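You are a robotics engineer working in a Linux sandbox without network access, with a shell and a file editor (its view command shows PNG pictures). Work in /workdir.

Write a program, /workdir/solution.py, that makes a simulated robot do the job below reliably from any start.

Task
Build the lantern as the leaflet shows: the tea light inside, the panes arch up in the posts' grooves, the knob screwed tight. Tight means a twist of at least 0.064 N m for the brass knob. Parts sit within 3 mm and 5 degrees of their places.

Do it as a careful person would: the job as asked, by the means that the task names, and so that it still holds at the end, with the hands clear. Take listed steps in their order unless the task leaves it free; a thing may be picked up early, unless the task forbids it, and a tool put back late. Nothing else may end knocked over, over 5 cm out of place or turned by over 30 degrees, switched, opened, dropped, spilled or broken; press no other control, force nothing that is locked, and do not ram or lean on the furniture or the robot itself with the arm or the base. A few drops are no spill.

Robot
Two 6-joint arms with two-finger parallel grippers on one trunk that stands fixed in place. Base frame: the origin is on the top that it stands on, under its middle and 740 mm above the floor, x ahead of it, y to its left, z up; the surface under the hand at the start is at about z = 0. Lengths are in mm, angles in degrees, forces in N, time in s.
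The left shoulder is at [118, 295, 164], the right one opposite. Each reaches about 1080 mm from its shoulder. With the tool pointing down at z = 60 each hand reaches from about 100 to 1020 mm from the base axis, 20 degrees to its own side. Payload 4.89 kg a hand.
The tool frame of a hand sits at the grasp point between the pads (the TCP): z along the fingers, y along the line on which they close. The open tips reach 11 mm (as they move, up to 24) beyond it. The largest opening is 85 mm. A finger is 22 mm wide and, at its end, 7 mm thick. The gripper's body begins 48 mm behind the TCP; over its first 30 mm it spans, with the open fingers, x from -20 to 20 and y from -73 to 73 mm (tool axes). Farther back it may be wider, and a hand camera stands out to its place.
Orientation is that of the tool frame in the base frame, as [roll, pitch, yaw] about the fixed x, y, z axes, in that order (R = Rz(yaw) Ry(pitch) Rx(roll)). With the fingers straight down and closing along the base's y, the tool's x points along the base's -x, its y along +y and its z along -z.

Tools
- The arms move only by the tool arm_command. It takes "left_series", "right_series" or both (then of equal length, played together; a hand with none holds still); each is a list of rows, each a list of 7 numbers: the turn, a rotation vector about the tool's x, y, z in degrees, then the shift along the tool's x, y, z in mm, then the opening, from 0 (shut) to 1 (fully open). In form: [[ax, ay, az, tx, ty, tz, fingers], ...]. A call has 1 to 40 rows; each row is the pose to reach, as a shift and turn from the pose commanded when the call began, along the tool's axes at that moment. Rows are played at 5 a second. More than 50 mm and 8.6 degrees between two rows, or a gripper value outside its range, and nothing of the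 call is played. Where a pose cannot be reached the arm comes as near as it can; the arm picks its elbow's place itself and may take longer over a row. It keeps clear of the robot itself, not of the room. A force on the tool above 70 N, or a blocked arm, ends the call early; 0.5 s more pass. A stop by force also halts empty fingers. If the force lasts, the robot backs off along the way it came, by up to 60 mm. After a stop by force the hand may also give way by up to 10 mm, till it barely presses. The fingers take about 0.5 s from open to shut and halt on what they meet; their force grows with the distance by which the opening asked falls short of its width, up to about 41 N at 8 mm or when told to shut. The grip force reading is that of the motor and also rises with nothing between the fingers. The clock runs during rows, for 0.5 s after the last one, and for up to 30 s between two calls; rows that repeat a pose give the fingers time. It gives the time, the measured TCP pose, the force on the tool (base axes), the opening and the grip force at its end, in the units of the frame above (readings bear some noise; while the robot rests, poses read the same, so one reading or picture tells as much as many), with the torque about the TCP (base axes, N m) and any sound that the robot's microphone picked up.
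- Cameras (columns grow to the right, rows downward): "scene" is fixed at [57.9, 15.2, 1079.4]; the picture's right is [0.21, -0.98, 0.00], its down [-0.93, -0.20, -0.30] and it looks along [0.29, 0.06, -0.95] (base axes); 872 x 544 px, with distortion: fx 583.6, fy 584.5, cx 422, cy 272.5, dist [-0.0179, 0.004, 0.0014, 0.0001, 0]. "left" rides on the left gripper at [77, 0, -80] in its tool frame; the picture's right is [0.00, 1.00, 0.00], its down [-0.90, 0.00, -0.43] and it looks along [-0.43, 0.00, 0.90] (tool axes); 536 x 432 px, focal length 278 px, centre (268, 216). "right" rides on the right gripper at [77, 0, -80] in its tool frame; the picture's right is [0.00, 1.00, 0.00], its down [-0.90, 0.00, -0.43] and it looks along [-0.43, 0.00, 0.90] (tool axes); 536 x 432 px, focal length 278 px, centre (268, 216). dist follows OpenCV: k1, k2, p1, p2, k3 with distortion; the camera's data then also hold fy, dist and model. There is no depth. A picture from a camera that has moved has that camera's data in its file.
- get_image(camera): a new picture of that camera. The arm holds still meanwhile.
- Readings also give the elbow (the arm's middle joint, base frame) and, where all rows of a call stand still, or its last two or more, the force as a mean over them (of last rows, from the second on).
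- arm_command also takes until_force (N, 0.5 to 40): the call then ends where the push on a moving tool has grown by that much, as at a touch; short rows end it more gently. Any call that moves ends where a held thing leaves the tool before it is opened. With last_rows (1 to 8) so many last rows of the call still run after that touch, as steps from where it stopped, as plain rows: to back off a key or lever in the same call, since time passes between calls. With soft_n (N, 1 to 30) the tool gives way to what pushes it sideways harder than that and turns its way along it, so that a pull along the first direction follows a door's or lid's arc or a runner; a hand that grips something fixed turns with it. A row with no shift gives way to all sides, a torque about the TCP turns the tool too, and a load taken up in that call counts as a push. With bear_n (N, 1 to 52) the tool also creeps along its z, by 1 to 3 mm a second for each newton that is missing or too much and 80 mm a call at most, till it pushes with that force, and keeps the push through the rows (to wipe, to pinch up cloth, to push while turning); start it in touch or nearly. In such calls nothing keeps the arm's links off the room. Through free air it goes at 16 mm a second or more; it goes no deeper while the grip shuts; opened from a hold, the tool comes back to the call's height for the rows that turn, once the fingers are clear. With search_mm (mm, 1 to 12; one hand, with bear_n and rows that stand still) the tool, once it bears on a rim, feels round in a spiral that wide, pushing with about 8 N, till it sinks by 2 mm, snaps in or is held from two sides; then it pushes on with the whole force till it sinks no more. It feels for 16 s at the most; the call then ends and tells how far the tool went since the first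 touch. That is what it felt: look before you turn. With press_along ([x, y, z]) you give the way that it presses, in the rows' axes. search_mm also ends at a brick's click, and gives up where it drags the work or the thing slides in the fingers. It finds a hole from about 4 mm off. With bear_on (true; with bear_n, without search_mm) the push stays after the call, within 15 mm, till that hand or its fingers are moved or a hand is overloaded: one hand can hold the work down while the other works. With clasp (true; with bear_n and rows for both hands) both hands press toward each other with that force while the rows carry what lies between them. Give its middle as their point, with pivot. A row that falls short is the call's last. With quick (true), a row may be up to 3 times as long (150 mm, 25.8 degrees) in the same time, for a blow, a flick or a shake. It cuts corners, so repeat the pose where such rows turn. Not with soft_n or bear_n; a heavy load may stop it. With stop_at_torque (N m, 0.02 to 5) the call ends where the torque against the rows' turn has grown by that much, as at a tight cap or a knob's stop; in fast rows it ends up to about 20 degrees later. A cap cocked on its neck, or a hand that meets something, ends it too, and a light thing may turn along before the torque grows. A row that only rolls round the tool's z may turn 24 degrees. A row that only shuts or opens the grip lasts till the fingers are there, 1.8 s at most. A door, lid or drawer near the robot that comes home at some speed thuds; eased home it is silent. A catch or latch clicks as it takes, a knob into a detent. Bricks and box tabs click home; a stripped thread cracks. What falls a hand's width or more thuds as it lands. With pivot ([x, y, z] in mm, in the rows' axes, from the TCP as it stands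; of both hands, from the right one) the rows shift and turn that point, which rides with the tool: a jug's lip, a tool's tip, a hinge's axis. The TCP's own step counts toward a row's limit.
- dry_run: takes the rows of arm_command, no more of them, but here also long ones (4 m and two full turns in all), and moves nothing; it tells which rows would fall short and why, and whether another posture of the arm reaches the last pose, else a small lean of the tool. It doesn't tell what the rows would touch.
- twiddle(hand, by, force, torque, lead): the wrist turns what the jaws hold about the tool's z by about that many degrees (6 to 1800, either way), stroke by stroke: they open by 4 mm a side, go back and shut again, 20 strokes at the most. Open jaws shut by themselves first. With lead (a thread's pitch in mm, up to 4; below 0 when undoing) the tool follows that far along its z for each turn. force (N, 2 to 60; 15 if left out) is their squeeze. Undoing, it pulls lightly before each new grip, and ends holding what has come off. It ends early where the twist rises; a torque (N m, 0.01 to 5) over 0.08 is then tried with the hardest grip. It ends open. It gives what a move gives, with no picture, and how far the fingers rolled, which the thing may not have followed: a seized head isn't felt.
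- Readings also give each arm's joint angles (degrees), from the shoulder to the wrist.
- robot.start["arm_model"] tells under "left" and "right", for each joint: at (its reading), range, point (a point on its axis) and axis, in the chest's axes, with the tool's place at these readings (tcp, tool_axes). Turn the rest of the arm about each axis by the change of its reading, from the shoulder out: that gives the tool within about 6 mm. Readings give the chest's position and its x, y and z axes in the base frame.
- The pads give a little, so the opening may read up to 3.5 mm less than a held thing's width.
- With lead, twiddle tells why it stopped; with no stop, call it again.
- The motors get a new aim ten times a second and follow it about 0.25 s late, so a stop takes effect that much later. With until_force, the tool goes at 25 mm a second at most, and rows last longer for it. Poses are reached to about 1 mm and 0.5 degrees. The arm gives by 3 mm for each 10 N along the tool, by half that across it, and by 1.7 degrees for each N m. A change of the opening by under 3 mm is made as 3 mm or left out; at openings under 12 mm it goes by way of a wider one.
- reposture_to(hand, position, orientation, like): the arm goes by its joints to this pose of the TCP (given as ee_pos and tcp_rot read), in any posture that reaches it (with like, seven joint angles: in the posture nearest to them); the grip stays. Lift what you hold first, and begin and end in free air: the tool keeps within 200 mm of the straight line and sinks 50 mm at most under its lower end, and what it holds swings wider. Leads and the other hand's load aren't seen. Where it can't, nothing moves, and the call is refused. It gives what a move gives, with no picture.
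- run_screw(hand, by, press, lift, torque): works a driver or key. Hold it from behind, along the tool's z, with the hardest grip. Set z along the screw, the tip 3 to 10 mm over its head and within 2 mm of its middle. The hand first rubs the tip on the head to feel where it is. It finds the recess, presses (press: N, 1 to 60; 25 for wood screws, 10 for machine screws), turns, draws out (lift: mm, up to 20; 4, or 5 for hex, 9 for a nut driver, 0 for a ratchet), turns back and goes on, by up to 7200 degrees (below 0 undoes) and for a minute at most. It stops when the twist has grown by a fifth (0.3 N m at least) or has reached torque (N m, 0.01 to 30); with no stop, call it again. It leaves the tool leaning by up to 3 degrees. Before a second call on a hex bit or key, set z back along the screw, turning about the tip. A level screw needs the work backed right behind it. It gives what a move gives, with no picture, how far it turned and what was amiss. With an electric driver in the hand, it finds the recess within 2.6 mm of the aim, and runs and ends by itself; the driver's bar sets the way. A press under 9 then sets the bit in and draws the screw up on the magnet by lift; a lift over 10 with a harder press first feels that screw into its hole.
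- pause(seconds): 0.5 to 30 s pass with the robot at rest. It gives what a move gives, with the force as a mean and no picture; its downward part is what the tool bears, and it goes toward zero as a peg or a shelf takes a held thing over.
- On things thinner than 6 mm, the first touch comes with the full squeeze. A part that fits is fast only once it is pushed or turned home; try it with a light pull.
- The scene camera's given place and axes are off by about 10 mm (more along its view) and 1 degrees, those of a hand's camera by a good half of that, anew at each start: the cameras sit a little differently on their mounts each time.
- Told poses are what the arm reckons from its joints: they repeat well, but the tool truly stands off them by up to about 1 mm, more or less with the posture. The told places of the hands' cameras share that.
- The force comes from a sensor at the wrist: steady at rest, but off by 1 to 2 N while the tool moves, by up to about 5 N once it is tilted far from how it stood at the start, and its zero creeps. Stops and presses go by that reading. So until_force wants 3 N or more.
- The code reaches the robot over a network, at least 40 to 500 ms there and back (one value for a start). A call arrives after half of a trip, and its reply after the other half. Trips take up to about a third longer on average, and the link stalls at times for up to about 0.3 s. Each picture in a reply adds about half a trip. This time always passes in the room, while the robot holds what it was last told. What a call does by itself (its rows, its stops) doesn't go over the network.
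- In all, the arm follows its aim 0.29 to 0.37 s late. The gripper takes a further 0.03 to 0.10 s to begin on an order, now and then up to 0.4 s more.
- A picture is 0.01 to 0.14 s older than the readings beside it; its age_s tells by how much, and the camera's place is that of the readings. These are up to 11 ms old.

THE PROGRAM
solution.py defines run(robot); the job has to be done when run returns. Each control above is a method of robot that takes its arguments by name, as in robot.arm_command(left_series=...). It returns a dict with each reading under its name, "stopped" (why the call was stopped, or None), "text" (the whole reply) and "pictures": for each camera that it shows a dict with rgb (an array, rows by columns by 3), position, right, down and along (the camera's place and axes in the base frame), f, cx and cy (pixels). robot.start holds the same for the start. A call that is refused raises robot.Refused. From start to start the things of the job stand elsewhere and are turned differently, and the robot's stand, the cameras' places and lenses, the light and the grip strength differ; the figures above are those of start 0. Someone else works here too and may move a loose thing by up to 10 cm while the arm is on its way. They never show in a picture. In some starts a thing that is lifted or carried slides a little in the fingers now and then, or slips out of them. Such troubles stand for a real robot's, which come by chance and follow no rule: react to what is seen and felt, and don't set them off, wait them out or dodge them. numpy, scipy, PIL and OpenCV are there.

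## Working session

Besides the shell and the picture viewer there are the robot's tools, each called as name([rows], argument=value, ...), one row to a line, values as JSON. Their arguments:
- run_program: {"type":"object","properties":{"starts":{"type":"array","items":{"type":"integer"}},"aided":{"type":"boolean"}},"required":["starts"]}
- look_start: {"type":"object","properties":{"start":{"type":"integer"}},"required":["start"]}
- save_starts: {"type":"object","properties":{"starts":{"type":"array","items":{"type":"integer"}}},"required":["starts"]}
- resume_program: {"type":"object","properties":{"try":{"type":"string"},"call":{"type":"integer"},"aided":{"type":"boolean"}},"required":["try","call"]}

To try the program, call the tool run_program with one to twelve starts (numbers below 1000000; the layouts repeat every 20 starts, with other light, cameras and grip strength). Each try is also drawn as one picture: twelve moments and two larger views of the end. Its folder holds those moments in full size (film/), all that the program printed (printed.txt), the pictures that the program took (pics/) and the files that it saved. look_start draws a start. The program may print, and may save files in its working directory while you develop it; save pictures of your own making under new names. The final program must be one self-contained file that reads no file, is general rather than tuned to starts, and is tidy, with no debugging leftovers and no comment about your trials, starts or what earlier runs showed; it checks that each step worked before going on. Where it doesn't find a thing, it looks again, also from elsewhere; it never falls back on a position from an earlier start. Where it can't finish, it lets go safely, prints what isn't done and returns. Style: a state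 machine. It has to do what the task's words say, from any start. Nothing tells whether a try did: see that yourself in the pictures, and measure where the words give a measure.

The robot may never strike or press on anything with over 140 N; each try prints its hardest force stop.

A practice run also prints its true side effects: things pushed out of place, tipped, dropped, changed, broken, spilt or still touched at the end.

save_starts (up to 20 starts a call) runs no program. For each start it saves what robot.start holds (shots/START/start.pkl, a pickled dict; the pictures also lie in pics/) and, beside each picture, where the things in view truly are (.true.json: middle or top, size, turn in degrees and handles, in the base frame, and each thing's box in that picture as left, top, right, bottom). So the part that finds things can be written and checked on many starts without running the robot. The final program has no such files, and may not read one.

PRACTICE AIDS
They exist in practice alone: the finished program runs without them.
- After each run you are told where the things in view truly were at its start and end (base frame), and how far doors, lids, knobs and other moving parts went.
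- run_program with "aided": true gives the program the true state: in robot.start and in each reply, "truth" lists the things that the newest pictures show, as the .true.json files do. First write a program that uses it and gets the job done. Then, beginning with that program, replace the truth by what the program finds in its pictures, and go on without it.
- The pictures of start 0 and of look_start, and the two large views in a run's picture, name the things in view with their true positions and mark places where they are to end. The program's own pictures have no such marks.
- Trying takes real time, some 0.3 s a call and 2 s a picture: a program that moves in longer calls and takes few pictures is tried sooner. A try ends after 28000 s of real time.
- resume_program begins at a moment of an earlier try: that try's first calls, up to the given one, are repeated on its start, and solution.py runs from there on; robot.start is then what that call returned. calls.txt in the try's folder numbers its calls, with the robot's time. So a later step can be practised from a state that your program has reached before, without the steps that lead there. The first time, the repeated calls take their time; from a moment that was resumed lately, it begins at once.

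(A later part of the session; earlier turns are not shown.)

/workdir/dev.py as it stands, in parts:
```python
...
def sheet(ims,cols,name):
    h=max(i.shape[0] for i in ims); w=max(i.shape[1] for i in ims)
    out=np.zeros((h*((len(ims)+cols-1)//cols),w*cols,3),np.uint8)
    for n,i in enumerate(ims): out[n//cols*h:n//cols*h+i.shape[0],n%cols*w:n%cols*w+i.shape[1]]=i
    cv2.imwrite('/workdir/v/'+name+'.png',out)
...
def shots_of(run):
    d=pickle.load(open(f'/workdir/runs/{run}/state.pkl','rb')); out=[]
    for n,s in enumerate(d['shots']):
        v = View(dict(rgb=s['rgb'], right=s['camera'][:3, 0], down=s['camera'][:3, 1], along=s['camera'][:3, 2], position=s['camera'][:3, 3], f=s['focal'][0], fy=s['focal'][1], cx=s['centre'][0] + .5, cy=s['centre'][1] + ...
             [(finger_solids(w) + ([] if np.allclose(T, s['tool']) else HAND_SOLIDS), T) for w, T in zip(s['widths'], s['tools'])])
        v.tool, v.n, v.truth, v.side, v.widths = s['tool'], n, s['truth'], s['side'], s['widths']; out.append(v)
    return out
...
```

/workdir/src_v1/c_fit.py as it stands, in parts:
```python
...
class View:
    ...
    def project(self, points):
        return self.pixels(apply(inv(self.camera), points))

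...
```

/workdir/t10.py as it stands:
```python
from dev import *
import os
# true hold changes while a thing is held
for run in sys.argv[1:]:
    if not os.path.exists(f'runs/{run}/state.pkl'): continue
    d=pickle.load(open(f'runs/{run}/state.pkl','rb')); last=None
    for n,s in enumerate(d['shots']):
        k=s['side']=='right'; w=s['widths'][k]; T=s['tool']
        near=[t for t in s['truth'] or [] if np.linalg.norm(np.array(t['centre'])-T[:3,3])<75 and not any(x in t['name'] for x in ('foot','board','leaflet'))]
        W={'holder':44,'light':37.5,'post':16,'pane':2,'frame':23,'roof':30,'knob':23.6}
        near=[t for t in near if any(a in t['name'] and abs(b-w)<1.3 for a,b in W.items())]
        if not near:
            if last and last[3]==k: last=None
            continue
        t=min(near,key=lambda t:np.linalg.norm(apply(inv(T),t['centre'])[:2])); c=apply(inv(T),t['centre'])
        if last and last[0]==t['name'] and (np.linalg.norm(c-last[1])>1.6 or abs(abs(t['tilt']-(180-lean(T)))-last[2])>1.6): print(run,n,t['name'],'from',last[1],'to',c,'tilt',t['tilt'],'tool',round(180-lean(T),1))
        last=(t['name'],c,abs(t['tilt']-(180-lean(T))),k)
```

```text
     fit seat_in pic 124 [-0.07 -0.01 -0.14  0.   -0.04 -0.03] sup 0.88/206 sd [0.06 0.28 0.59 0.1  0.1  0.09]
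     fit seat_in pic 124 [ 0.88  0.06 -0.5  -0.08  0.16  0.03] sup 0.86/459 sd [0.06 0.04 0.09 0.11 0.11 0.06]
     fit check_hold pic 124 [-1.13  0.13  0.37 -0.01  0.18  0.  ] sup 0.69/147 sd [0.11 0.08 0.12 0.1  0.47 0.1 ]
     fit check_hold pic 124 [-1.21  0.11  0.39 -0.01  0.61  0.  ] sup 0.69/146 sd [0.11 0.08 0.12 0.1  0.59 0.1 ]
insert knob [0 0] above 5.71 [0.  0.5 0.3]
[screw] call 435 t=627 knob left
   twiddle ['fingers rolled: 450.0', 'strokes: 4']
   twiddle ['fingers rolled: 450.0', 'strokes: 4']
   twiddle ['fingers rolled: 450.0', 'strokes: 4']
   twiddle ['fingers rolled: 450.0', 'strokes: 4']
   STOP twiddle the twist at the wrist rose to the torque asked for [385.4   54.8  207.95] []
   twiddle ['fingers rolled: 354.0', 'strokes: 5']
   STOP twiddle the twist at the wrist rose to the torque asked for [384.6   54.7  208.35] []
   twiddle ['fingers rolled: 6.0', 'strokes: 2']
[verify] call 455 t=822 knob left
     fit seat_in pic 125 [-0.34 -0.1   0.06 -0.    0.01 -0.23] sup 0.99/141 sd [0.09 0.09 0.61 0.1  0.1  0.1 ]
     fit seat_in pic 125 [ 0.32  0.33 -0.96  0.16  0.02 -1.22] sup 0.84/310 sd [0.06 0.06 0.14 0.12 0.11 0.07]
     fit verify pic 125 [-0.26  0.89  1.13  0.1  -0.28  0.  ] sup 0.91/117 sd [0.22 0.17 0.49 0.49 0.52 1.5 ]
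seated knob [-0.26  0.89  1.13  0.1  -0.28  0.  ] 0.91 117
[choose] call 456 t=822 knob left
[finish] call 456 t=822 knob left
the lantern is built






































































calls 458 pictures 126 cpu 68

start 16: the program ran to its end; ended at 1037 s after 515 calls; force stops 0; side effects: none; picture: runs/015_start16/film.png
truly, at the start (base frame, mm): brass candle holder middle [264.0, 197.0, 19.0], turned 158.0 degrees; battery tea light middle [194.0, -36.0, 19.0], turned -85.0 degrees; grooved post middle [375.0, 205.0, 69.0], turned -90.0 degrees; grooved post middle [445.0, 205.0, 69.0], turned 0.0 degrees; grooved post middle [375.0, 135.0, 69.0], turned 0.0 degrees; grooved post middle [445.0, 135.0, 69.0], turned 180.0 degrees; stamped acetate pane middle [448.0, -210.0, 61.0], turned -90.0 degrees; stamped acetate pane middle [378.0, -210.0, 61.0], turned -90.0 degrees; stamped acetate pane middle [448.0, -320.0, 61.0], turned -90.0 degrees; stamped acetate pane middle [378.0, -320.0, 61.0], turned -90.0 degrees; square lantern frame middle [295.0, -190.0, 16.0], turned -90.0 degrees; lantern roof middle [292.0, -322.0, 38.0], turned -90.0 degrees; brass knob middle [453.0, 245.0, 22.0], turned 65.0 degrees; lantern leaflet middle [638.0, -60.0, 133.0], turned -90.0 degrees; lantern foot middle [385.0, -45.0, 19.0], turned -90.0 degrees; lantern board middle [375.0, -45.0, 14.0], turned -90.0 degrees
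truly, at the end (base frame, mm): brass candle holder middle [385.0, -45.0, 32.0], turned -142.0 degrees; battery tea light middle [386.0, -45.0, 52.0], turned -14.0 degrees; grooved post middle [425.0, -85.0, 74.0], turned -90.0 degrees; grooved post middle [345.0, -5.0, 74.0], turned 90.0 degrees; grooved post middle [345.0, -85.0, 74.0], turned -180.0 degrees; grooved post middle [425.0, -5.0, 74.0], turned 0.0 degrees; stamped acetate pane middle [345.0, -45.0, 81.0], turned 90.0 degrees; stamped acetate pane middle [385.0, -85.0, 81.0], turned -180.0 degrees; square lantern frame middle [385.0, -45.0, 132.0], turned -90.0 degrees; lantern roof middle [385.0, -45.0, 161.0], turned 179.0 degrees; brass knob middle [385.0, -45.0, 193.0], turned 124.0 degrees
.8 492
[choose] call 467 t=797 roof right
[find] call 467 t=797 knob right
   cpu 4.2
   at [452.9  244.78  21.99] lean 0.0 yaw -0.1 [([453.0, 245.0, 22.0], 0, 65.0)]
[approach] call 475 t=810 knob left
[grasp] call 477 t=817 knob left
[carry] call 481 t=824 knob left
[insert] call 483 t=828 knob left
     true-held [ 0.85  0.38 -0.48] tilt 0 vs 0.3 w 24.1
     fit seat_in pic 136 [-0.51  0.09 -0.36  0.01 -0.06 -0.03] sup 0.92/221 sd [0.07 0.29 0.6  0.1  0.1  0.09]
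     fit seat_in pic 136 [ 1.49  0.29 -0.22 -0.08  0.1  -0.2 ] sup 0.89/543 sd [0.06 0.04 0.08 0.1  0.1  0.06]
     fit check_hold pic 136 [ 0.98 -0.03 -0.8   0.   -0.5  -0.  ] sup 0.80/147 sd [0.1  0.07 0.11 0.1  0.48 0.1 ]
     fit check_hold pic 136 [ 1.13 -0.05 -0.81 -0.   -1.65 -0.  ] sup 0.79/147 sd [0.11 0.07 0.1  0.1  0.63 0.1 ]
     true-held [-0.08  0.06 -0.18] tilt 0 vs 0.2 w 24.1
     fit seat_in pic 138 [-0.22 -0.02 -0.24  0.01 -0.06 -0.03] sup 0.91/218 sd [0.06 0.27 0.58 0.1  0.09 0.08]
     fit seat_in pic 138 [ 1.42  0.32 -0.31 -0.02  0.15 -0.22] sup 0.86/462 sd [0.06 0.04 0.08 0.1  0.1  0.06]
     fit check_hold pic 138 [ 0.8   0.01 -0.44 -0.    0.08  0.  ] sup 0.75/151 sd [0.1  0.06 0.11 0.1  0.44 0.1 ]
     fit check_hold pic 138 [ 0.87 -0.   -0.5  -0.   -0.16 -0.  ] sup 0.77/151 sd [0.12 0.07 0.11 0.1  0.63 0.1 ]
insert knob [0 0] above 6.0 [-0.9  0.8  0.9]
[screw] call 492 t=839 knob left
   twiddle ['fingers rolled: 450.0', 'strokes: 4']
   twiddle ['fingers rolled: 450.0', 'strokes: 4']
   twiddle ['fingers rolled: 450.0', 'strokes: 4']
   twiddle ['fingers rolled: 450.0', 'strokes: 4']
   STOP twiddle the twist at the wrist rose to the torque asked for [385.8  -45.2  207.04] []
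   twiddle ['fingers rolled: 364.0', 'strokes: 5']
   STOP twiddle the twist at the wrist rose to the torque asked for [386.1  -45.7  208.54] []
   twiddle ['fingers rolled: 1.0', 'strokes: 2']
[verify] call 512 t=1034 knob left
     fit seat_in pic 139 [-0.46 -3.34 -0.02 -0.    0.   -0.1 ] sup 0.95/134 sd [0.08 0.09 0.7  0.1  0.1  0.1 ]
     fit seat_in pic 139 [ 0.29 -0.93 -0.2  -0.64  0.13 -1.05] sup 0.51/310 sd [0.07 0.12 0.21 0.17 0.13 0.11]
     fit verify pic 139 [ 0.54  3.92 -0.16  0.28 -0.5  -0.  ] sup 0.97/86 sd [0.35 0.29 0.58 0.63 0.67 1.5 ]
seated knob [ 0.54  3.92 -0.16  0.28 -0.5  -0.  ] 0.97 86
[choose] call 513 t=1034 knob left
[finish] call 513 t=1034 knob left
the lantern is built






































































calls 515 pictures 140 cpu 97

start 17: the program ran to its end; ended at 964 s after 440 calls; force stops 0; side effects: none; picture: runs/015_start17/film.png
truly, at the start (base frame, mm): brass candle holder middle [247.0, 315.0, 19.0], turned -36.0 degrees; battery tea light middle [499.0, 285.0, 36.0], turned 89.0 degrees; grooved post middle [375.0, 305.0, 69.0], turned -90.0 degrees; grooved post middle [445.0, 305.0, 69.0], turned 0.0 degrees; grooved post middle [375.0, 235.0, 69.0], turned 0.0 degrees; grooved post middle [445.0, 235.0, 69.0], turned -180.0 degrees; stamped acetate pane middle [448.0, -110.0, 61.0], turned -90.0 degrees; stamped acetate pane middle [378.0, -110.0, 61.0], turned -90.0 degrees; stamped acetate pane middle [448.0, -220.0, 61.0], turned -90.0 degrees; stamped acetate pane middle [378.0, -220.0, 61.0], turned -90.0 degrees; square lantern frame middle [207.0, -33.0, 13.0], turned 10.0 degrees; lantern roof middle [292.0, -222.0, 38.0], turned -90.0 degrees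; brass knob middle [262.0, 60.0, 22.0], turned -152.0 degrees; lantern leaflet middle [639.0, 64.0, 133.0], turned -88.0 degrees; lantern foot middle [385.0, 55.0, 19.0], turned -90.0 degrees; lantern board middle [375.0, 55.0, 14.0], turned -90.0 degrees
truly, at the end (base frame, mm): brass candle holder middle [385.0, 55.0, 32.0], turned 174.0 degrees; battery tea light middle [385.0, 54.0, 52.0], turned 30.0 degrees; grooved post middle [425.0, 14.0, 74.0], turned -91.0 degrees; grooved post middle [345.0, 95.0, 74.0], turned 90.0 degrees; grooved post middle [345.0, 15.0, 74.0], turned 179.0 degrees; stamped acetate pane middle [345.0, 55.0, 81.0], turned 90.0 degrees; stamped acetate pane middle [384.0, 15.0, 81.0], turned 180.0 degrees; square lantern frame middle [385.0, 55.0, 132.0], turned 180.0 degrees; lantern roof middle [385.0, 54.0, 161.0], turned -1.0 degrees; brass knob middle [385.0, 54.0, 193.0], turned -153.0 degrees
83 543
[choose] call 392 t=712 roof right
[find] call 392 t=712 knob right
   cpu 4.0
   at [262.08  60.57  22.39] lean 0.0 yaw 0.1 [([262.0, 60.0, 22.0], 0, -152.0)]
[approach] call 400 t=732 knob left
[grasp] call 402 t=739 knob left
[carry] call 406 t=747 knob left
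[insert] call 408 t=751 knob left
     true-held [-0.31 -0.85  0.39] tilt 1 vs 0.1 w 23.6
     fit seat_in pic 123 [-0.57  0.47 -0.02  0.03 -0.02 -0.01] sup 0.96/249 sd [0.07 0.13 0.5  0.1  0.1  0.09]
     fit seat_in pic 123 [ 1.48 -1.22 -0.31  0.19  0.01 -0.25] sup 0.87/532 sd [0.05 0.05 0.08 0.11 0.11 0.07]
     fit check_hold pic 123 [ 0.29  0.17  0.19 -0.    0.11  0.  ] sup 0.87/129 sd [0.12 0.09 0.13 0.1  0.49 0.1 ]
     fit check_hold pic 123 [ 0.21  0.16  0.19  0.    0.71 -0.  ] sup 0.84/129 sd [0.12 0.09 0.13 0.1  0.61 0.1 ]
     true-held [-0.11 -0.94  0.1 ] tilt 1 vs 0.2 w 23.6
     fit seat_in pic 125 [-0.36  0.21  0.15  0.03 -0.01 -0.03] sup 0.98/248 sd [0.06 0.12 0.51 0.1  0.09 0.08]
     fit seat_in pic 125 [ 1.41 -1.14 -0.34  0.16  0.17 -0.22] sup 0.80/471 sd [0.05 0.05 0.08 0.12 0.11 0.06]
     fit check_hold pic 125 [ 0.14  0.13  0.48 -0.    0.04  0.  ] sup 0.86/130 sd [0.12 0.09 0.13 0.1  0.52 0.1 ]
     fit check_hold pic 125 [ 0.02  0.13  0.53 -0.    0.69  0.  ] sup 0.83/130 sd [0.13 0.09 0.13 0.1  0.59 0.1 ]
insert knob [0 0] above 5.56 [-0.3 -0.3  0.6]
[screw] call 417 t=764 knob left
   twiddle ['fingers rolled: 450.0', 'strokes: 4']
   twiddle ['fingers rolled: 450.0', 'strokes: 4']
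   twiddle ['fingers rolled: 450.0', 'strokes: 4']
   twiddle ['fingers rolled: 450.0', 'strokes: 4']
   STOP twiddle the twist at the wrist rose to the torque asked for [386.1   53.7  206.72] []
   twiddle ['fingers rolled: 348.0', 'strokes: 5']
   STOP twiddle the twist at the wrist rose to the torque asked for [386.2   53.3  208.52] []
   twiddle ['fingers rolled: 1.0', 'strokes: 2']
[verify] call 437 t=960 knob left
     fit seat_in pic 126 [-0.18 -0.13  0.03 -0.02  0.   -0.2 ] sup 0.99/143 sd [0.09 0.11 0.62 0.1  0.1  0.1 ]
     fit seat_in pic 126 [ 0.55 -0.51 -0.56  0.07  0.17 -0.77] sup 0.84/310 sd [0.06 0.07 0.16 0.12 0.16 0.07]
     fit verify pic 126 [-0.01  0.53  0.61  0.24 -0.6   0.  ] sup 0.92/117 sd [0.25 0.27 0.57 0.52 0.57 1.5 ]
seated knob [-0.01  0.53  0.61  0.24 -0.6   0.  ] 0.92 117
[choose] call 438 t=960 knob left
[finish] call 438 t=960 knob left
the lantern is built






































































calls 440 pictures 127 cpu 70

start 18: the program ran to its end; ended at 1068 s after 471 calls; force stops 0; side effects: none; picture: runs/015_start18/film.png
truly, at the start (base frame, mm): brass candle holder middle [279.0, 178.0, 19.0], turned 157.0 degrees; battery tea light middle [211.0, 204.0, 27.0], turned -91.0 degrees; grooved post middle [375.0, 205.0, 69.0], turned -90.0 degrees; grooved post middle [445.0, 205.0, 69.0], turned 0.0 degrees; grooved post middle [375.0, 135.0, 69.0], turned 0.0 degrees; grooved post middle [445.0, 135.0, 69.0], turned -180.0 degrees; stamped acetate pane middle [448.0, -210.0, 61.0], turned -90.0 degrees; stamped acetate pane middle [378.0, -210.0, 61.0], turned -90.0 degrees; stamped acetate pane middle [448.0, -320.0, 61.0], turned -90.0 degrees; stamped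 acetate pane middle [378.0, -320.0, 61.0], turned -90.0 degrees; square lantern frame middle [218.0, -8.0, 14.0], turned 83.0 degrees; lantern roof middle [305.0, -296.0, 38.0], turned -175.0 degrees; brass knob middle [221.0, -176.0, 17.0], turned -72.0 degrees; lantern leaflet middle [647.0, -182.0, 133.0], turned -90.0 degrees; lantern foot middle [385.0, -45.0, 19.0], turned -90.0 degrees; lantern board middle [375.0, -45.0, 14.0], turned -90.0 degrees
truly, at the end (base frame, mm): brass candle holder middle [386.0, -45.0, 32.0], turned 157.0 degrees; battery tea light middle [386.0, -45.0, 52.0], turned -2.0 degrees; grooved post middle [425.0, -85.0, 74.0], turned -91.0 degrees; grooved post middle [345.0, -5.0, 74.0], turned 89.0 degrees; grooved post middle [345.0, -85.0, 74.0], turned 179.0 degrees; grooved post middle [425.0, -5.0, 74.0], turned -1.0 degrees; stamped acetate pane middle [345.0, -44.0, 81.0], turned 91.0 degrees; stamped acetate pane middle [385.0, -5.0, 81.0], turned 0.0 degrees; stamped acetate pane middle [425.0, -46.0, 81.0], turned 91.0 degrees; stamped acetate pane middle [385.0, -85.0, 81.0], turned 180.0 degrees; square lantern frame middle [385.0, -45.0, 132.0], turned 89.0 degrees; lantern roof middle [385.0, -45.0, 161.0], turned -92.0 degrees; brass knob middle [385.0, -45.0, 193.0], turned -133.0 degrees
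 -145.0, 22.0], 0, -71.0)]
[find] call 425 t=819 knob right
   cpu 3.9
   at [ 295.64 -145.27   21.33] lean 0.0 yaw 0.0 [([296.0, -145.0, 22.0], 0, -71.0)]
[approach] call 431 t=829 knob right
[grasp] call 433 t=835 knob right
[carry] call 437 t=843 knob right
[insert] call 439 t=848 knob right
     true-held [-0.13  0.62  0.2 ] tilt 0 vs 0.2 w 23.5
     fit seat_in pic 124 [-0.05  0.08 -0.19 -0.   -0.01  0.03] sup 0.86/136 sd [0.15 0.21 0.53 0.1  0.1  0.12]
     fit seat_in pic 124 [ 0.65 -0.06 -0.46 -0.04 -0.25  0.57] sup 0.84/530 sd [0.06 0.04 0.09 0.1  0.12 0.07]
     fit check_hold pic 124 [ 0.41  0.21  0.07 -0.   -0.2  -0.  ] sup 0.88/137 sd [0.09 0.07 0.11 0.1  0.36 0.1 ]
     fit check_hold pic 124 [ 0.43  0.21  0.07  0.   -0.38  0.  ] sup 0.88/138 sd [0.09 0.07 0.11 0.1  0.43 0.1 ]
     true-held [-0.74  0.31 -0.17] tilt 0 vs 0.3 w 23.5
     fit seat_in pic 126 [-0.23  0.09 -0.11 -0.   -0.01 -0.  ] sup 0.83/129 sd [0.13 0.19 0.5  0.1  0.1  0.12]
     fit seat_in pic 126 [ 0.65 -0.1  -0.52 -0.07 -0.16  0.52] sup 0.81/466 sd [0.06 0.04 0.09 0.1  0.15 0.06]
     fit check_hold pic 126 [ 0.14  0.18  0.44  0.   -0.   -0.  ] sup 0.85/137 sd [0.09 0.07 0.1  0.1  0.38 0.1 ]
     fit check_hold pic 126 [ 0.13  0.18  0.45  0.    0.01 -0.  ] sup 0.85/137 sd [0.09 0.07 0.11 0.1  0.46 0.1 ]
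insert knob [0 0] above 5.48 [-0.8  0.4  1. ]
[screw] call 448 t=862 knob right
   twiddle ['fingers rolled: 450.0', 'strokes: 4']
   twiddle ['fingers rolled: 450.0', 'strokes: 4']
   twiddle ['fingers rolled: 450.0', 'strokes: 4']
   twiddle ['fingers rolled: 450.0', 'strokes: 4']
   STOP twiddle the twist at the wrist rose to the torque asked for [386.19 -45.47 206.72] []
   twiddle ['fingers rolled: 354.0', 'strokes: 5']
   STOP twiddle the twist at the wrist rose to the torque asked for [385.79 -45.27 208.72] []
   twiddle ['fingers rolled: 1.0', 'strokes: 2']
[verify] call 468 t=1064 knob right
     fit seat_in pic 127 [ 0.    0.13  0.08  0.    0.   -0.01] sup 1.00/11 sd [1.   0.26 0.58 0.1  0.1  0.2 ]
     fit seat_in pic 127 [-0.01 -0.17 -0.48 -0.11 -0.23 -1.83] sup 0.87/284 sd [0.07 0.05 0.15 0.16 0.12 0.07]
     fit verify pic 127 [-0.33 -0.44  1.14 -0.34  0.23  0.  ] sup 0.95/117 sd [0.22 0.12 0.46 0.41 0.48 1.5 ]
seated knob [-0.33 -0.44  1.14 -0.34  0.23  0.  ] 0.95 117
[choose] call 469 t=1064 knob right
[finish] call 469 t=1064 knob right
the lantern is built






































































calls 471 pictures 128 cpu 112

start 19: the program ran to its end; ended at 283 s after 218 calls; force stops 0; side effects: none; picture: runs/015_start19/film.png
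truly, at the start (base frame, mm): brass candle holder middle [309.0, 331.0, 19.0], turned 142.0 degrees; battery tea light middle [193.0, 277.0, 19.0], turned 85.0 degrees; grooved post middle [375.0, 305.0, 69.0], turned -90.0 degrees; grooved post middle [445.0, 305.0, 69.0], turned 0.0 degrees; grooved post middle [375.0, 235.0, 69.0], turned 0.0 degrees; grooved post middle [445.0, 235.0, 69.0], turned 180.0 degrees; stamped acetate pane middle [448.0, -110.0, 61.0], turned -90.0 degrees; stamped acetate pane middle [378.0, -110.0, 61.0], turned -90.0 degrees; stamped acetate pane middle [448.0, -220.0, 61.0], turned -90.0 degrees; stamped acetate pane middle [378.0, -220.0, 61.0], turned -90.0 degrees; square lantern frame middle [239.0, 54.0, 16.0], turned -30.0 degrees; lantern roof middle [307.0, -115.0, 38.0], turned 78.0 degrees; brass knob middle [240.0, 188.0, 22.0], turned 8.0 degrees; lantern leaflet middle [640.0, 55.0, 133.0], turned -90.0 degrees; lantern foot middle [385.0, 55.0, 19.0], turned -90.0 degrees; lantern board middle [375.0, 55.0, 14.0], turned -90.0 degrees
truly, at the end (base frame, mm): brass candle holder middle [385.0, 55.0, 32.0], turned 172.0 degrees; battery tea light middle [193.0, 277.0, 19.0], turned 85.0 degrees; grooved post middle [375.0, 305.0, 69.0], turned -90.0 degrees; grooved post middle [445.0, 305.0, 69.0], turned 0.0 degrees; grooved post middle [375.0, 235.0, 69.0], turned 0.0 degrees; grooved post middle [445.0, 235.0, 69.0], turned 180.0 degrees; stamped acetate pane middle [448.0, -110.0, 61.0], turned -90.0 degrees; stamped acetate pane middle [378.0, -110.0, 61.0], turned -90.0 degrees; stamped acetate pane middle [448.0, -220.0, 61.0], turned -90.0 degrees; stamped acetate pane middle [378.0, -220.0, 61.0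], turned -90.0 degrees; square lantern frame middle [239.0, 54.0, 16.0], turned -30.0 degrees; lantern roof middle [307.0, -115.0, 38.0], turned 78.0 degrees; brass knob middle [240.0, 188.0, 22.0], turned 8.0 degrees
d fall short: row 4, 5, 6, 7, 8, 9 (row 4: the arm would meet the other arm; short by 8.0 mm and 0.0 degrees; no clear posture reaches 
   dry: right hand would fall short: row 5, 6, 7, 8, 9 (row 5: the arm would meet the other arm; short by 104.0 mm and 32.0 degrees; no clear posture reaches 
   dry: right hand would fall short: row 4, 5, 6, 7, 8, 9 (row 4: the arm would meet the other arm; short by 8.0 mm and 0.0 degrees; no clear posture reaches 
   dry: right hand would fall short: row 5, 6, 7, 8, 9 (row 5: the arm would meet the other arm; short by 104.0 mm and 32.0 degrees; no clear posture reaches 
trouble: no way to take hold of the tea light
[recover] call 198 t=255 tea light right
[find] call 199 t=259 tea light right
   cpu 3.2
   at [192.19 275.68  18.86] lean 90.1 yaw 169.8 [([193.0, 277.0, 19.0], 91, 85.0)]
[approach] call 205 t=270 tea light left
   dry: right hand would fall short: row 4, 5, 6, 7, 8, 9 (row 4: the arm would meet the other arm; short by 8.0 mm and 0.0 degrees; no clear posture reaches 
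   dry: right hand would fall short: row 5, 6, 7, 8, 9 (row 5: the arm would meet the other arm; short by 103.0 mm and 31.0 degrees; no clear posture reaches 
   dry: right hand would fall short: row 4, 5, 6, 7, 8, 9 (row 4: the arm would meet the other arm; short by 8.0 mm and 0.0 degrees; no clear posture reaches 
   dry: right hand would fall short: row 5, 6, 7, 8, 9 (row 5: the arm would meet the other arm; short by 103.0 mm and 31.0 degrees; no clear posture reaches 
   dry: right hand would fall short: row 4, 5, 6, 7, 8, 9 (row 4: the arm would meet the other arm; short by 8.0 mm and 0.0 degrees; no clear posture reaches 
   dry: right hand would fall short: row 5, 6, 7, 8, 9 (row 5: the arm would meet the other arm; short by 103.0 mm and 31.0 degrees; no clear posture reaches 
   dry: right hand would fall short: row 4, 5, 6, 7, 8, 9 (row 4: the arm would meet the other arm; short by 8.0 mm and 0.0 degrees; no clear posture reaches 
   dry: right hand would fall short: row 5, 6, 7, 8, 9 (row 5: the arm would meet the other arm; short by 103.0 mm and 31.0 degrees; no clear posture reaches 
trouble: no way to take hold of the tea light
[recover] call 215 t=277 tea light right
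[give_up] call 216 t=281 tea light right
[finish] call 216 t=281 tea light right
not done: tea light, post, post, post, post, pane, pane, pane, pane, frame, roof, knob






































































calls 218 pictures 41 cpu 69
```

```bash
cd /workdir && cat > summ.sh <<'EOF'
#!/bin/bash
for r in "$@"; do f=$r/log.txt; [ -f $f ] || f=$r/printed.txt
echo -n "$(basename $r): "; awk '/^insert /{n++; p=$2} /^\[release\]|^\[screw\]|^trouble/{ if(n>1||(n&&$1=="trouble:")) printf "%s:%d%s ", substr(p,1,2), n, ($1=="trouble:"?"!":""); n=0} /^\[put_down\]|^\[hand_over\]/{printf "%s(%s) ", substr($1,2,4), $5}' $f; echo; grep -E "^trouble|Traceback|Error" $f | cut -c1-130 | uniq -c | head -8; done
EOF
chmod +x summ.sh; ./summ.sh runs/015_*; grep -h "^seated" runs/015_*/printed.txt | sed 's/candle holder/holder/; s/tea light/light/' | tr -d '[]' | python3 -c "
import sys,numpy as np
np.set_printoptions(precision=2,suppress=True,linewidth=170)
R={}
for l in sys.stdin:
    w=l.split(); R.setdefault(w[1],[]).append([float(x) for x in w[2:]])
for k,r in R.items(): r=np.array(r); print(k,len(r),'min',r.min(0),'max',r.max(0))
"; grep -h "^insert" runs/015_*/printed.txt | sed 's/candle holder/holder/; s/tea light/light/' | awk '{for(i=1;i<=NF;i++) if($i=="above") print $2, int($(i+1)+100.5)-100}' | sort -k1,1 -k2,2n | uniq -c | awk '{printf "%s@%s:%s ",$2,$3,$1}'
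```

```text
015_start0: po:2 put_(knob) put_(knob) 
      1 trouble: the knob does not get tight
      5 trouble: no way to take hold of the knob
      1 trouble: the knob does not get tight
015_start1: po:4 po:2 put_(knob) put_(knob) 
      1 trouble: stopped in row 8 (right hand): the held thing left the tool; the commanded pose is now the measured one
      1 trouble: the knob is not where it was
015_start11: 
015_start14: po:2 
015_start15: po:3 po:7 
015_start16: put_(tea) put_(tea) pa:4 pa:4 
      1 trouble: no way to take hold of the tea light
015_start17: pa:2 
015_start18: po:4 po:3 put_(knob) 
015_start19: 
      8 trouble: no way to take hold of the tea light
015_start5: put_(tea) put_(tea) put_(tea) 
      3 trouble: the tea light is not where it was
015_start6: put_(post) put_(post) put_(post) put_(post) put_(post) put_(post) put_(post) put_(post) put_(post) put_(post) put_(post) put_(post) put_(post) 
      1 trouble: stopped in row 12 (left hand): the held thing left the tool; the commanded pose is now the measured one
     12 trouble: no place to put the post down
015_start8: put_(knob) put_(knob) 
      1 trouble: no place to put the knob down
holder 12 min [ -0.82  -1.04  -1.16  -1.43  -2.55  -0.     0.82 217.  ] max [  1.7    0.52   0.63   0.07   0.07   0.01   0.97 221.  ]
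light 11 min [ -0.56  -0.55  -0.13  -0.31  -0.4   -0.     0.87 165.  ] max [  0.84   0.2    0.91   0.82   0.37   0.04   0.96 172.  ]
post 41 min [ -1.34  -0.77  -0.91  -0.41  -0.4   -1.58   0.8  292.  ] max [  0.85   0.52   2.03   0.47   0.52   2.11   1.   506.  ]
pane 40 min [-0.01 -0.18 -2.11 -0.25 -1.65 -0.83  0.76 83.  ] max [  0.02   0.31  -0.2    0.14   1.52   1.11   1.   127.  ]
frame 10 min [ -0.57  -2.51  -0.23  -0.29  -0.24  -1.38   0.73 595.  ] max [  0.91   0.68   1.26   0.11   0.19   0.56   0.98 654.  ]
roof 10 min [ -0.22  -0.53  -0.86  -0.18  -0.21  -0.19   0.79 491.  ] max [  0.7    0.67  -0.49   0.96   0.42   0.14   0.9  559.  ]
knob 9 min [-0.41 -0.64 -0.17 -0.84 -0.6   0.    0.89 86.  ] max [  0.54   3.92   1.5    0.28   0.23   0.     0.97 117.  ]
frame@0:7 frame@1:2 frame@4:1 holder@0:6 holder@1:6 knob@5:2 knob@6:7 knob@11:1 knob@18:1 light@0:2 light@1:9 pane@-1:5 pane@0:21 pane@1:13 pane@2:1 pane@5:3 pane@7:3 pane@105:1 post@-1:3 post@0:26 post@1:10 post@2:2 post@13:4 post@14:6 post@15:6 post@16:3 roof@-1:1 roof@0:9 
```

```bash
cd /workdir && grep -v "^$" runs/015_start0/printed.txt | grep -n "knob" | head -12 | cut -c1-150; grep -v "^$" runs/015_start0/printed.txt | awk '/\[find\].*knob/{f=1} f' | head -34 | cut -c1-150; echo; grep -B3 -A4 "pane.*above [57]\|pane.*above [46]" runs/015_start16/printed.txt | grep -v "fit seat_in" | cut -c1-130 | head -30;  grep "^insert frame" runs/015_*/printed.txt | grep "above [34]"
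```

```text
349:[find] call 389 t=585 knob left
352:[approach] call 397 t=601 knob left
354:[grasp] call 402 t=620 knob left
355:[carry] call 406 t=626 knob left
356:[put_down] call 406 t=626 knob left
361:[find] call 414 t=645 knob left
364:[approach] call 420 t=654 knob left
365:[grasp] call 422 t=658 knob left
366:[carry] call 426 t=665 knob left
367:[insert] call 428 t=670 knob left
378:insert knob [0 0] above 10.78 [-0.2 -0.5  1.5]
379:[screw] call 437 t=679 knob left
[find] call 389 t=585 knob left
   cpu 4.0
   at [216.56 330.83  13.31] lean 0.0 yaw 0.0 [([217.0, 331.0, 13.0], 0, 105.0)]
[approach] call 397 t=601 knob left
   cpu 4.6
[grasp] call 402 t=620 knob left
[carry] call 406 t=626 knob left
[put_down] call 406 t=626 knob left
     true-held [0.86 0.75 0.28] tilt 0 vs 0.1 w 23.6
     fit check_hold pic 119 [ 0.37  0.05  0.05 -0.    0.29  0.  ] sup 0.82/84 sd [0.17 0.08 0.2  0.1  0.54 0.1 ]
     fit check_hold pic 119 [-0.03  0.05  0.34 -0.    1.84 -0.  ] sup 0.83/82 sd [0.27 0.08 0.35 0.1  0.51 0.1 ]
   at [334.25 175.22  22.55] lean 0.3 yaw 45.0 [([335.0, 175.0, 22.0], 0, 149.0)]
[find] call 414 t=645 knob left
   cpu 3.5
   at [334.14 175.27  21.94] lean 0.0 yaw -0.6 [([335.0, 175.0, 22.0], 0, 149.0)]
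[approach] call 420 t=654 knob left
[grasp] call 422 t=658 knob left
[carry] call 426 t=665 knob left
[insert] call 428 t=670 knob left
     true-held [-0.58  0.55  0.19] tilt 0 vs 0.3 w 23.6
     fit seat_in pic 124 [-0.08  0.47 -0.05  0.02 -0.01 -0.01] sup 0.92/294 sd [0.07 0.12 0.58 0.1  0.1  0.09]
     fit seat_in pic 124 [ 0.36  1.03 -0.06  0.14  0.02 -0.35] sup 0.83/509 sd [0.06 0.06 0.1  0.14 0.11 0.08]
     fit check_hold pic 124 [-0.06  0.04 -0.25  0.   -0.24  0.  ] sup 0.66/131 sd [0.14 0.1  0.15 0.1  0.49 0.1 ]
     fit check_hold pic 124 [ 1.07  0.03 -0.36 -0.01 -5.72 -0.  ] sup 0.75/146 sd [0.14 0.07 0.13 0.1  0.82 0.1 ]
     true-held [-1.1   0.23  0.5 ] tilt 6 vs 0.2 w 23.6
     fit seat_in pic 126 [-0.17 -2.76 -0.14  0.03  0.   -0.02] sup 0.96/219 sd [0.11 0.08 0.68 0.1  0.1  0.09]
     fit seat_in pic 126 [ 0.55 -0.68  0.53 -0.85 -0.29 -0.02] sup 0.67/461 sd [0.06 0.07 0.1  0.13 0.14 0.09]
     fit check_hold pic 126 [ 0.28 -0.05 -0.3   0.    0.06  0.  ] sup 0.44/124 sd [0.26 0.1  0.3  0.1  0.64 0.1 ]
     fit check_hold pic 126 [-2.15 -0.01  1.77  0.    7.23 -0.  ] sup 0.54/131 sd [0.17 0.1  0.2  0.1  1.03 0.1 ]
insert knob [0 0] above 10.78 [-0.2 -0.5  1.5]
[screw] call 437 t=679 knob left
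   STOP twiddle the grip shut on nothing [386.2   50.7  214.31] []
   twiddle ['fingers rolled: 140.0', 'strokes: 2']
trouble: the knob does not get tight

     fit check_hold pic 83 [-0.57  0.06  0.09  0.02  0.49 -0.08] sup 0.85/353 sd [0.1  0.05 0.14 0.04 0.12 0.07]
     fit check_hold pic 83 [-0.63  0.06  0.11  0.01  0.57 -0.08] sup 0.86/353 sd [0.1  0.05 0.13 0.04 0.13 0.07]
insert pane [0 0] above 4.61 [-0.2 -0.3  1.1]
insert pane [0.  0.5] above 4.61 [0.3 0.3 1. ]
insert pane [ 0.  -0.5] above 4.81 [-0.5  0.   1.1]
     true-held [0.44 0.29 4.69] tilt 0 vs 0.3 w 2.2
--
     fit check_hold pic 93 [ 0.08  0.03 -0.89 -0.08  0.56 -0.02] sup 0.91/349 sd [0.15 0.07 0.14 0.04 0.15 0.08]
     fit check_hold pic 93 [ 0.04  0.03 -0.93 -0.08  0.6  -0.02] sup 0.90/349 sd [0.15 0.07 0.15 0.04 0.16 0.08]
insert pane [0 0] above 7.18 [-0.4  0.   0.6]
insert pane [0.  0.5] above 7.38 [0.2 0.1 1. ]
insert pane [ 0.  -0.5] above 6.98 [-0.2  0.2  1.2]
     true-held [-0.25  0.21  7.07] tilt 0 vs 0.2 w 2.2
runs/015_start17/printed.txt:insert frame [0 0] above 4.07 [ 0.1 -0.3  2.6]
```

```bash
cd /workdir && python3 t10.py $(ls runs | grep 015_) | cut -c1-150; for s in 1 6; do grep -v "^$" runs/015_start$s/printed.txt | grep -B4 -A7 "^trouble.*left the tool" | cut -c1-200; done; grep -A14 "no place to put the knob" runs/015_start8/printed.txt | cut -c1-150 | head -8; grep -B3 -A2 "^trouble" runs/015_start5/printed.txt | cut -c1-150
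```

```text
015_start14 21 brass candle holder from [ 1.4   0.53 21.16] to [ 1.46  0.21 21.19] tilt 1 tool 8.9
015_start16 84 stamped acetate pane from [-1.08 -0.45 56.53] to [ 0.24  0.33 61.12] tilt 0 tool 0.2
015_start16 94 stamped acetate pane from [ 0.5   0.17 55.92] to [ 0.26  0.3  62.52] tilt 0 tool 0.6
015_start17 106 square lantern frame from [ 1.83 40.41 29.57] to [ 2.4 40.7 28.9] tilt 8 tool 8.1
[approach] call 374 t=571 roof right
[grasp] call 376 t=576 roof right
[carry] call 380 t=582 roof right
   STOP arm_command stopped in row 8 (right hand): the held thing left the tool; the commanded pose is now the measured one [ 318.11 -150.05  224.57] []
trouble: stopped in row 8 (right hand): the held thing left the tool; the commanded pose is now the measured one
[recover] call 382 t=585 roof right
[find] call 384 t=588 roof right
   cpu 3.1
   at [ 302.23 -197.27   37.38] lean 0.3 yaw 0.6 [([302.0, -197.0, 38.0], 0, 1.0)]
[approach] call 390 t=595 roof right
[grasp] call 392 t=598 roof right
[carry] call 396 t=605 roof right
[grasp] call 144 t=228 post left
     fit in_rack pic 43 [ 0.38  0.7  -0.16 -0.08  0.03  0.7 ] sup 0.99/459 sd [0.06 0.42 0.26 0.23 0.04 0.2 ]
[carry] call 148 t=236 post left
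   STOP arm_command stopped in row 12 (left hand): the held thing left the tool; the commanded pose is now the measured one [322.8  108.8  277.84] []
trouble: stopped in row 12 (left hand): the held thing left the tool; the commanded pose is now the measured one
[recover] call 150 t=239 post left
[find] call 152 t=243 post left
   at [323.15 109.01  66.01] lean 52.8 yaw 121.7 [([330.0, 123.0, 81.0], 0, -42.0)]
[find_in_rack] call 152 t=243 post left
     fit in_rack pic 44 [-1.26 -1.58 -0.05 -0.24 -0.31 -0.24] sup 0.16/268 sd [0.6  0.37 0.39 0.24 0.29 0.8 ]
   at [323.15 109.01  66.01] lean 52.8 yaw 121.7 [([330.0, 123.0, 81.0], 0, -42.0)]
[find] call 155 t=245 post left
trouble: no place to put the knob down
[recover] call 418 t=700 knob left
[carry] call 419 t=708 knob left
[put_down] call 419 t=708 knob left
     true-held [ 0.21  0.04 -0.48] tilt 0 vs 0.1 w 24.1
     fit check_hold pic 122 [ 0.35 -0.32 -0.1   0.   -0.23 -0.  ] sup 0.63/92 sd [0.21 0.1  0.22 0.1  0.4  0.1 ]
     fit check_hold pic 122 [ 1.06 -0.01 -0.29 -0.    2.26  0.  ] sup 0.77/91 sd [0.24 0.07 0.3  0.1  0.45 0.1 ]
   at [353.65 175.49  21.6 ] lean 0.3 yaw 0.1 [([354.0, 176.0, 22.0], 0, 34.0)]
[approach] call 148 t=224 tea light left
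   cpu 6.1
[grasp] call 151 t=242 tea light left
trouble: the tea light is not where it was
[recover] call 152 t=242 tea light left
[find] call 154 t=245 tea light left
--
[approach] call 161 t=258 tea light left
   cpu 6.5
[grasp] call 164 t=275 tea light left
trouble: the tea light is not where it was
[recover] call 165 t=275 tea light left
[find] call 167 t=278 tea light left
--
[find] call 188 t=327 tea light left
   cpu 3.4
   at [315.44 124.88  35.56] lean 0.1 yaw 0.7 [([371.0, 115.0, 36.0], 0, -1.0)]
trouble: the tea light is not where it was
[recover] call 194 t=336 tea light left
[find] call 196 t=341 tea light left
```

```bash
cd /workdir && cat > t21.py <<'EOF'
from dev import *
V=shots_of('015_start6'); ims=[]
for v in V[47:51]:
    uv=v.project(np.array([387,76,24.])) if v.n<51 else None
    im=cv2.resize((255*(v.rgb[:,:,::-1]/255.)**0.7).astype(np.uint8),None,fx=3,fy=3,interpolation=cv2.INTER_CUBIC)
    ims.append(cv2.getRectSubPix(im,(700,600),tuple(map(float,uv*3))))
sheet(ims[1:],3,'a')
EOF
python3 t21.py
```

```text
(no output)
```

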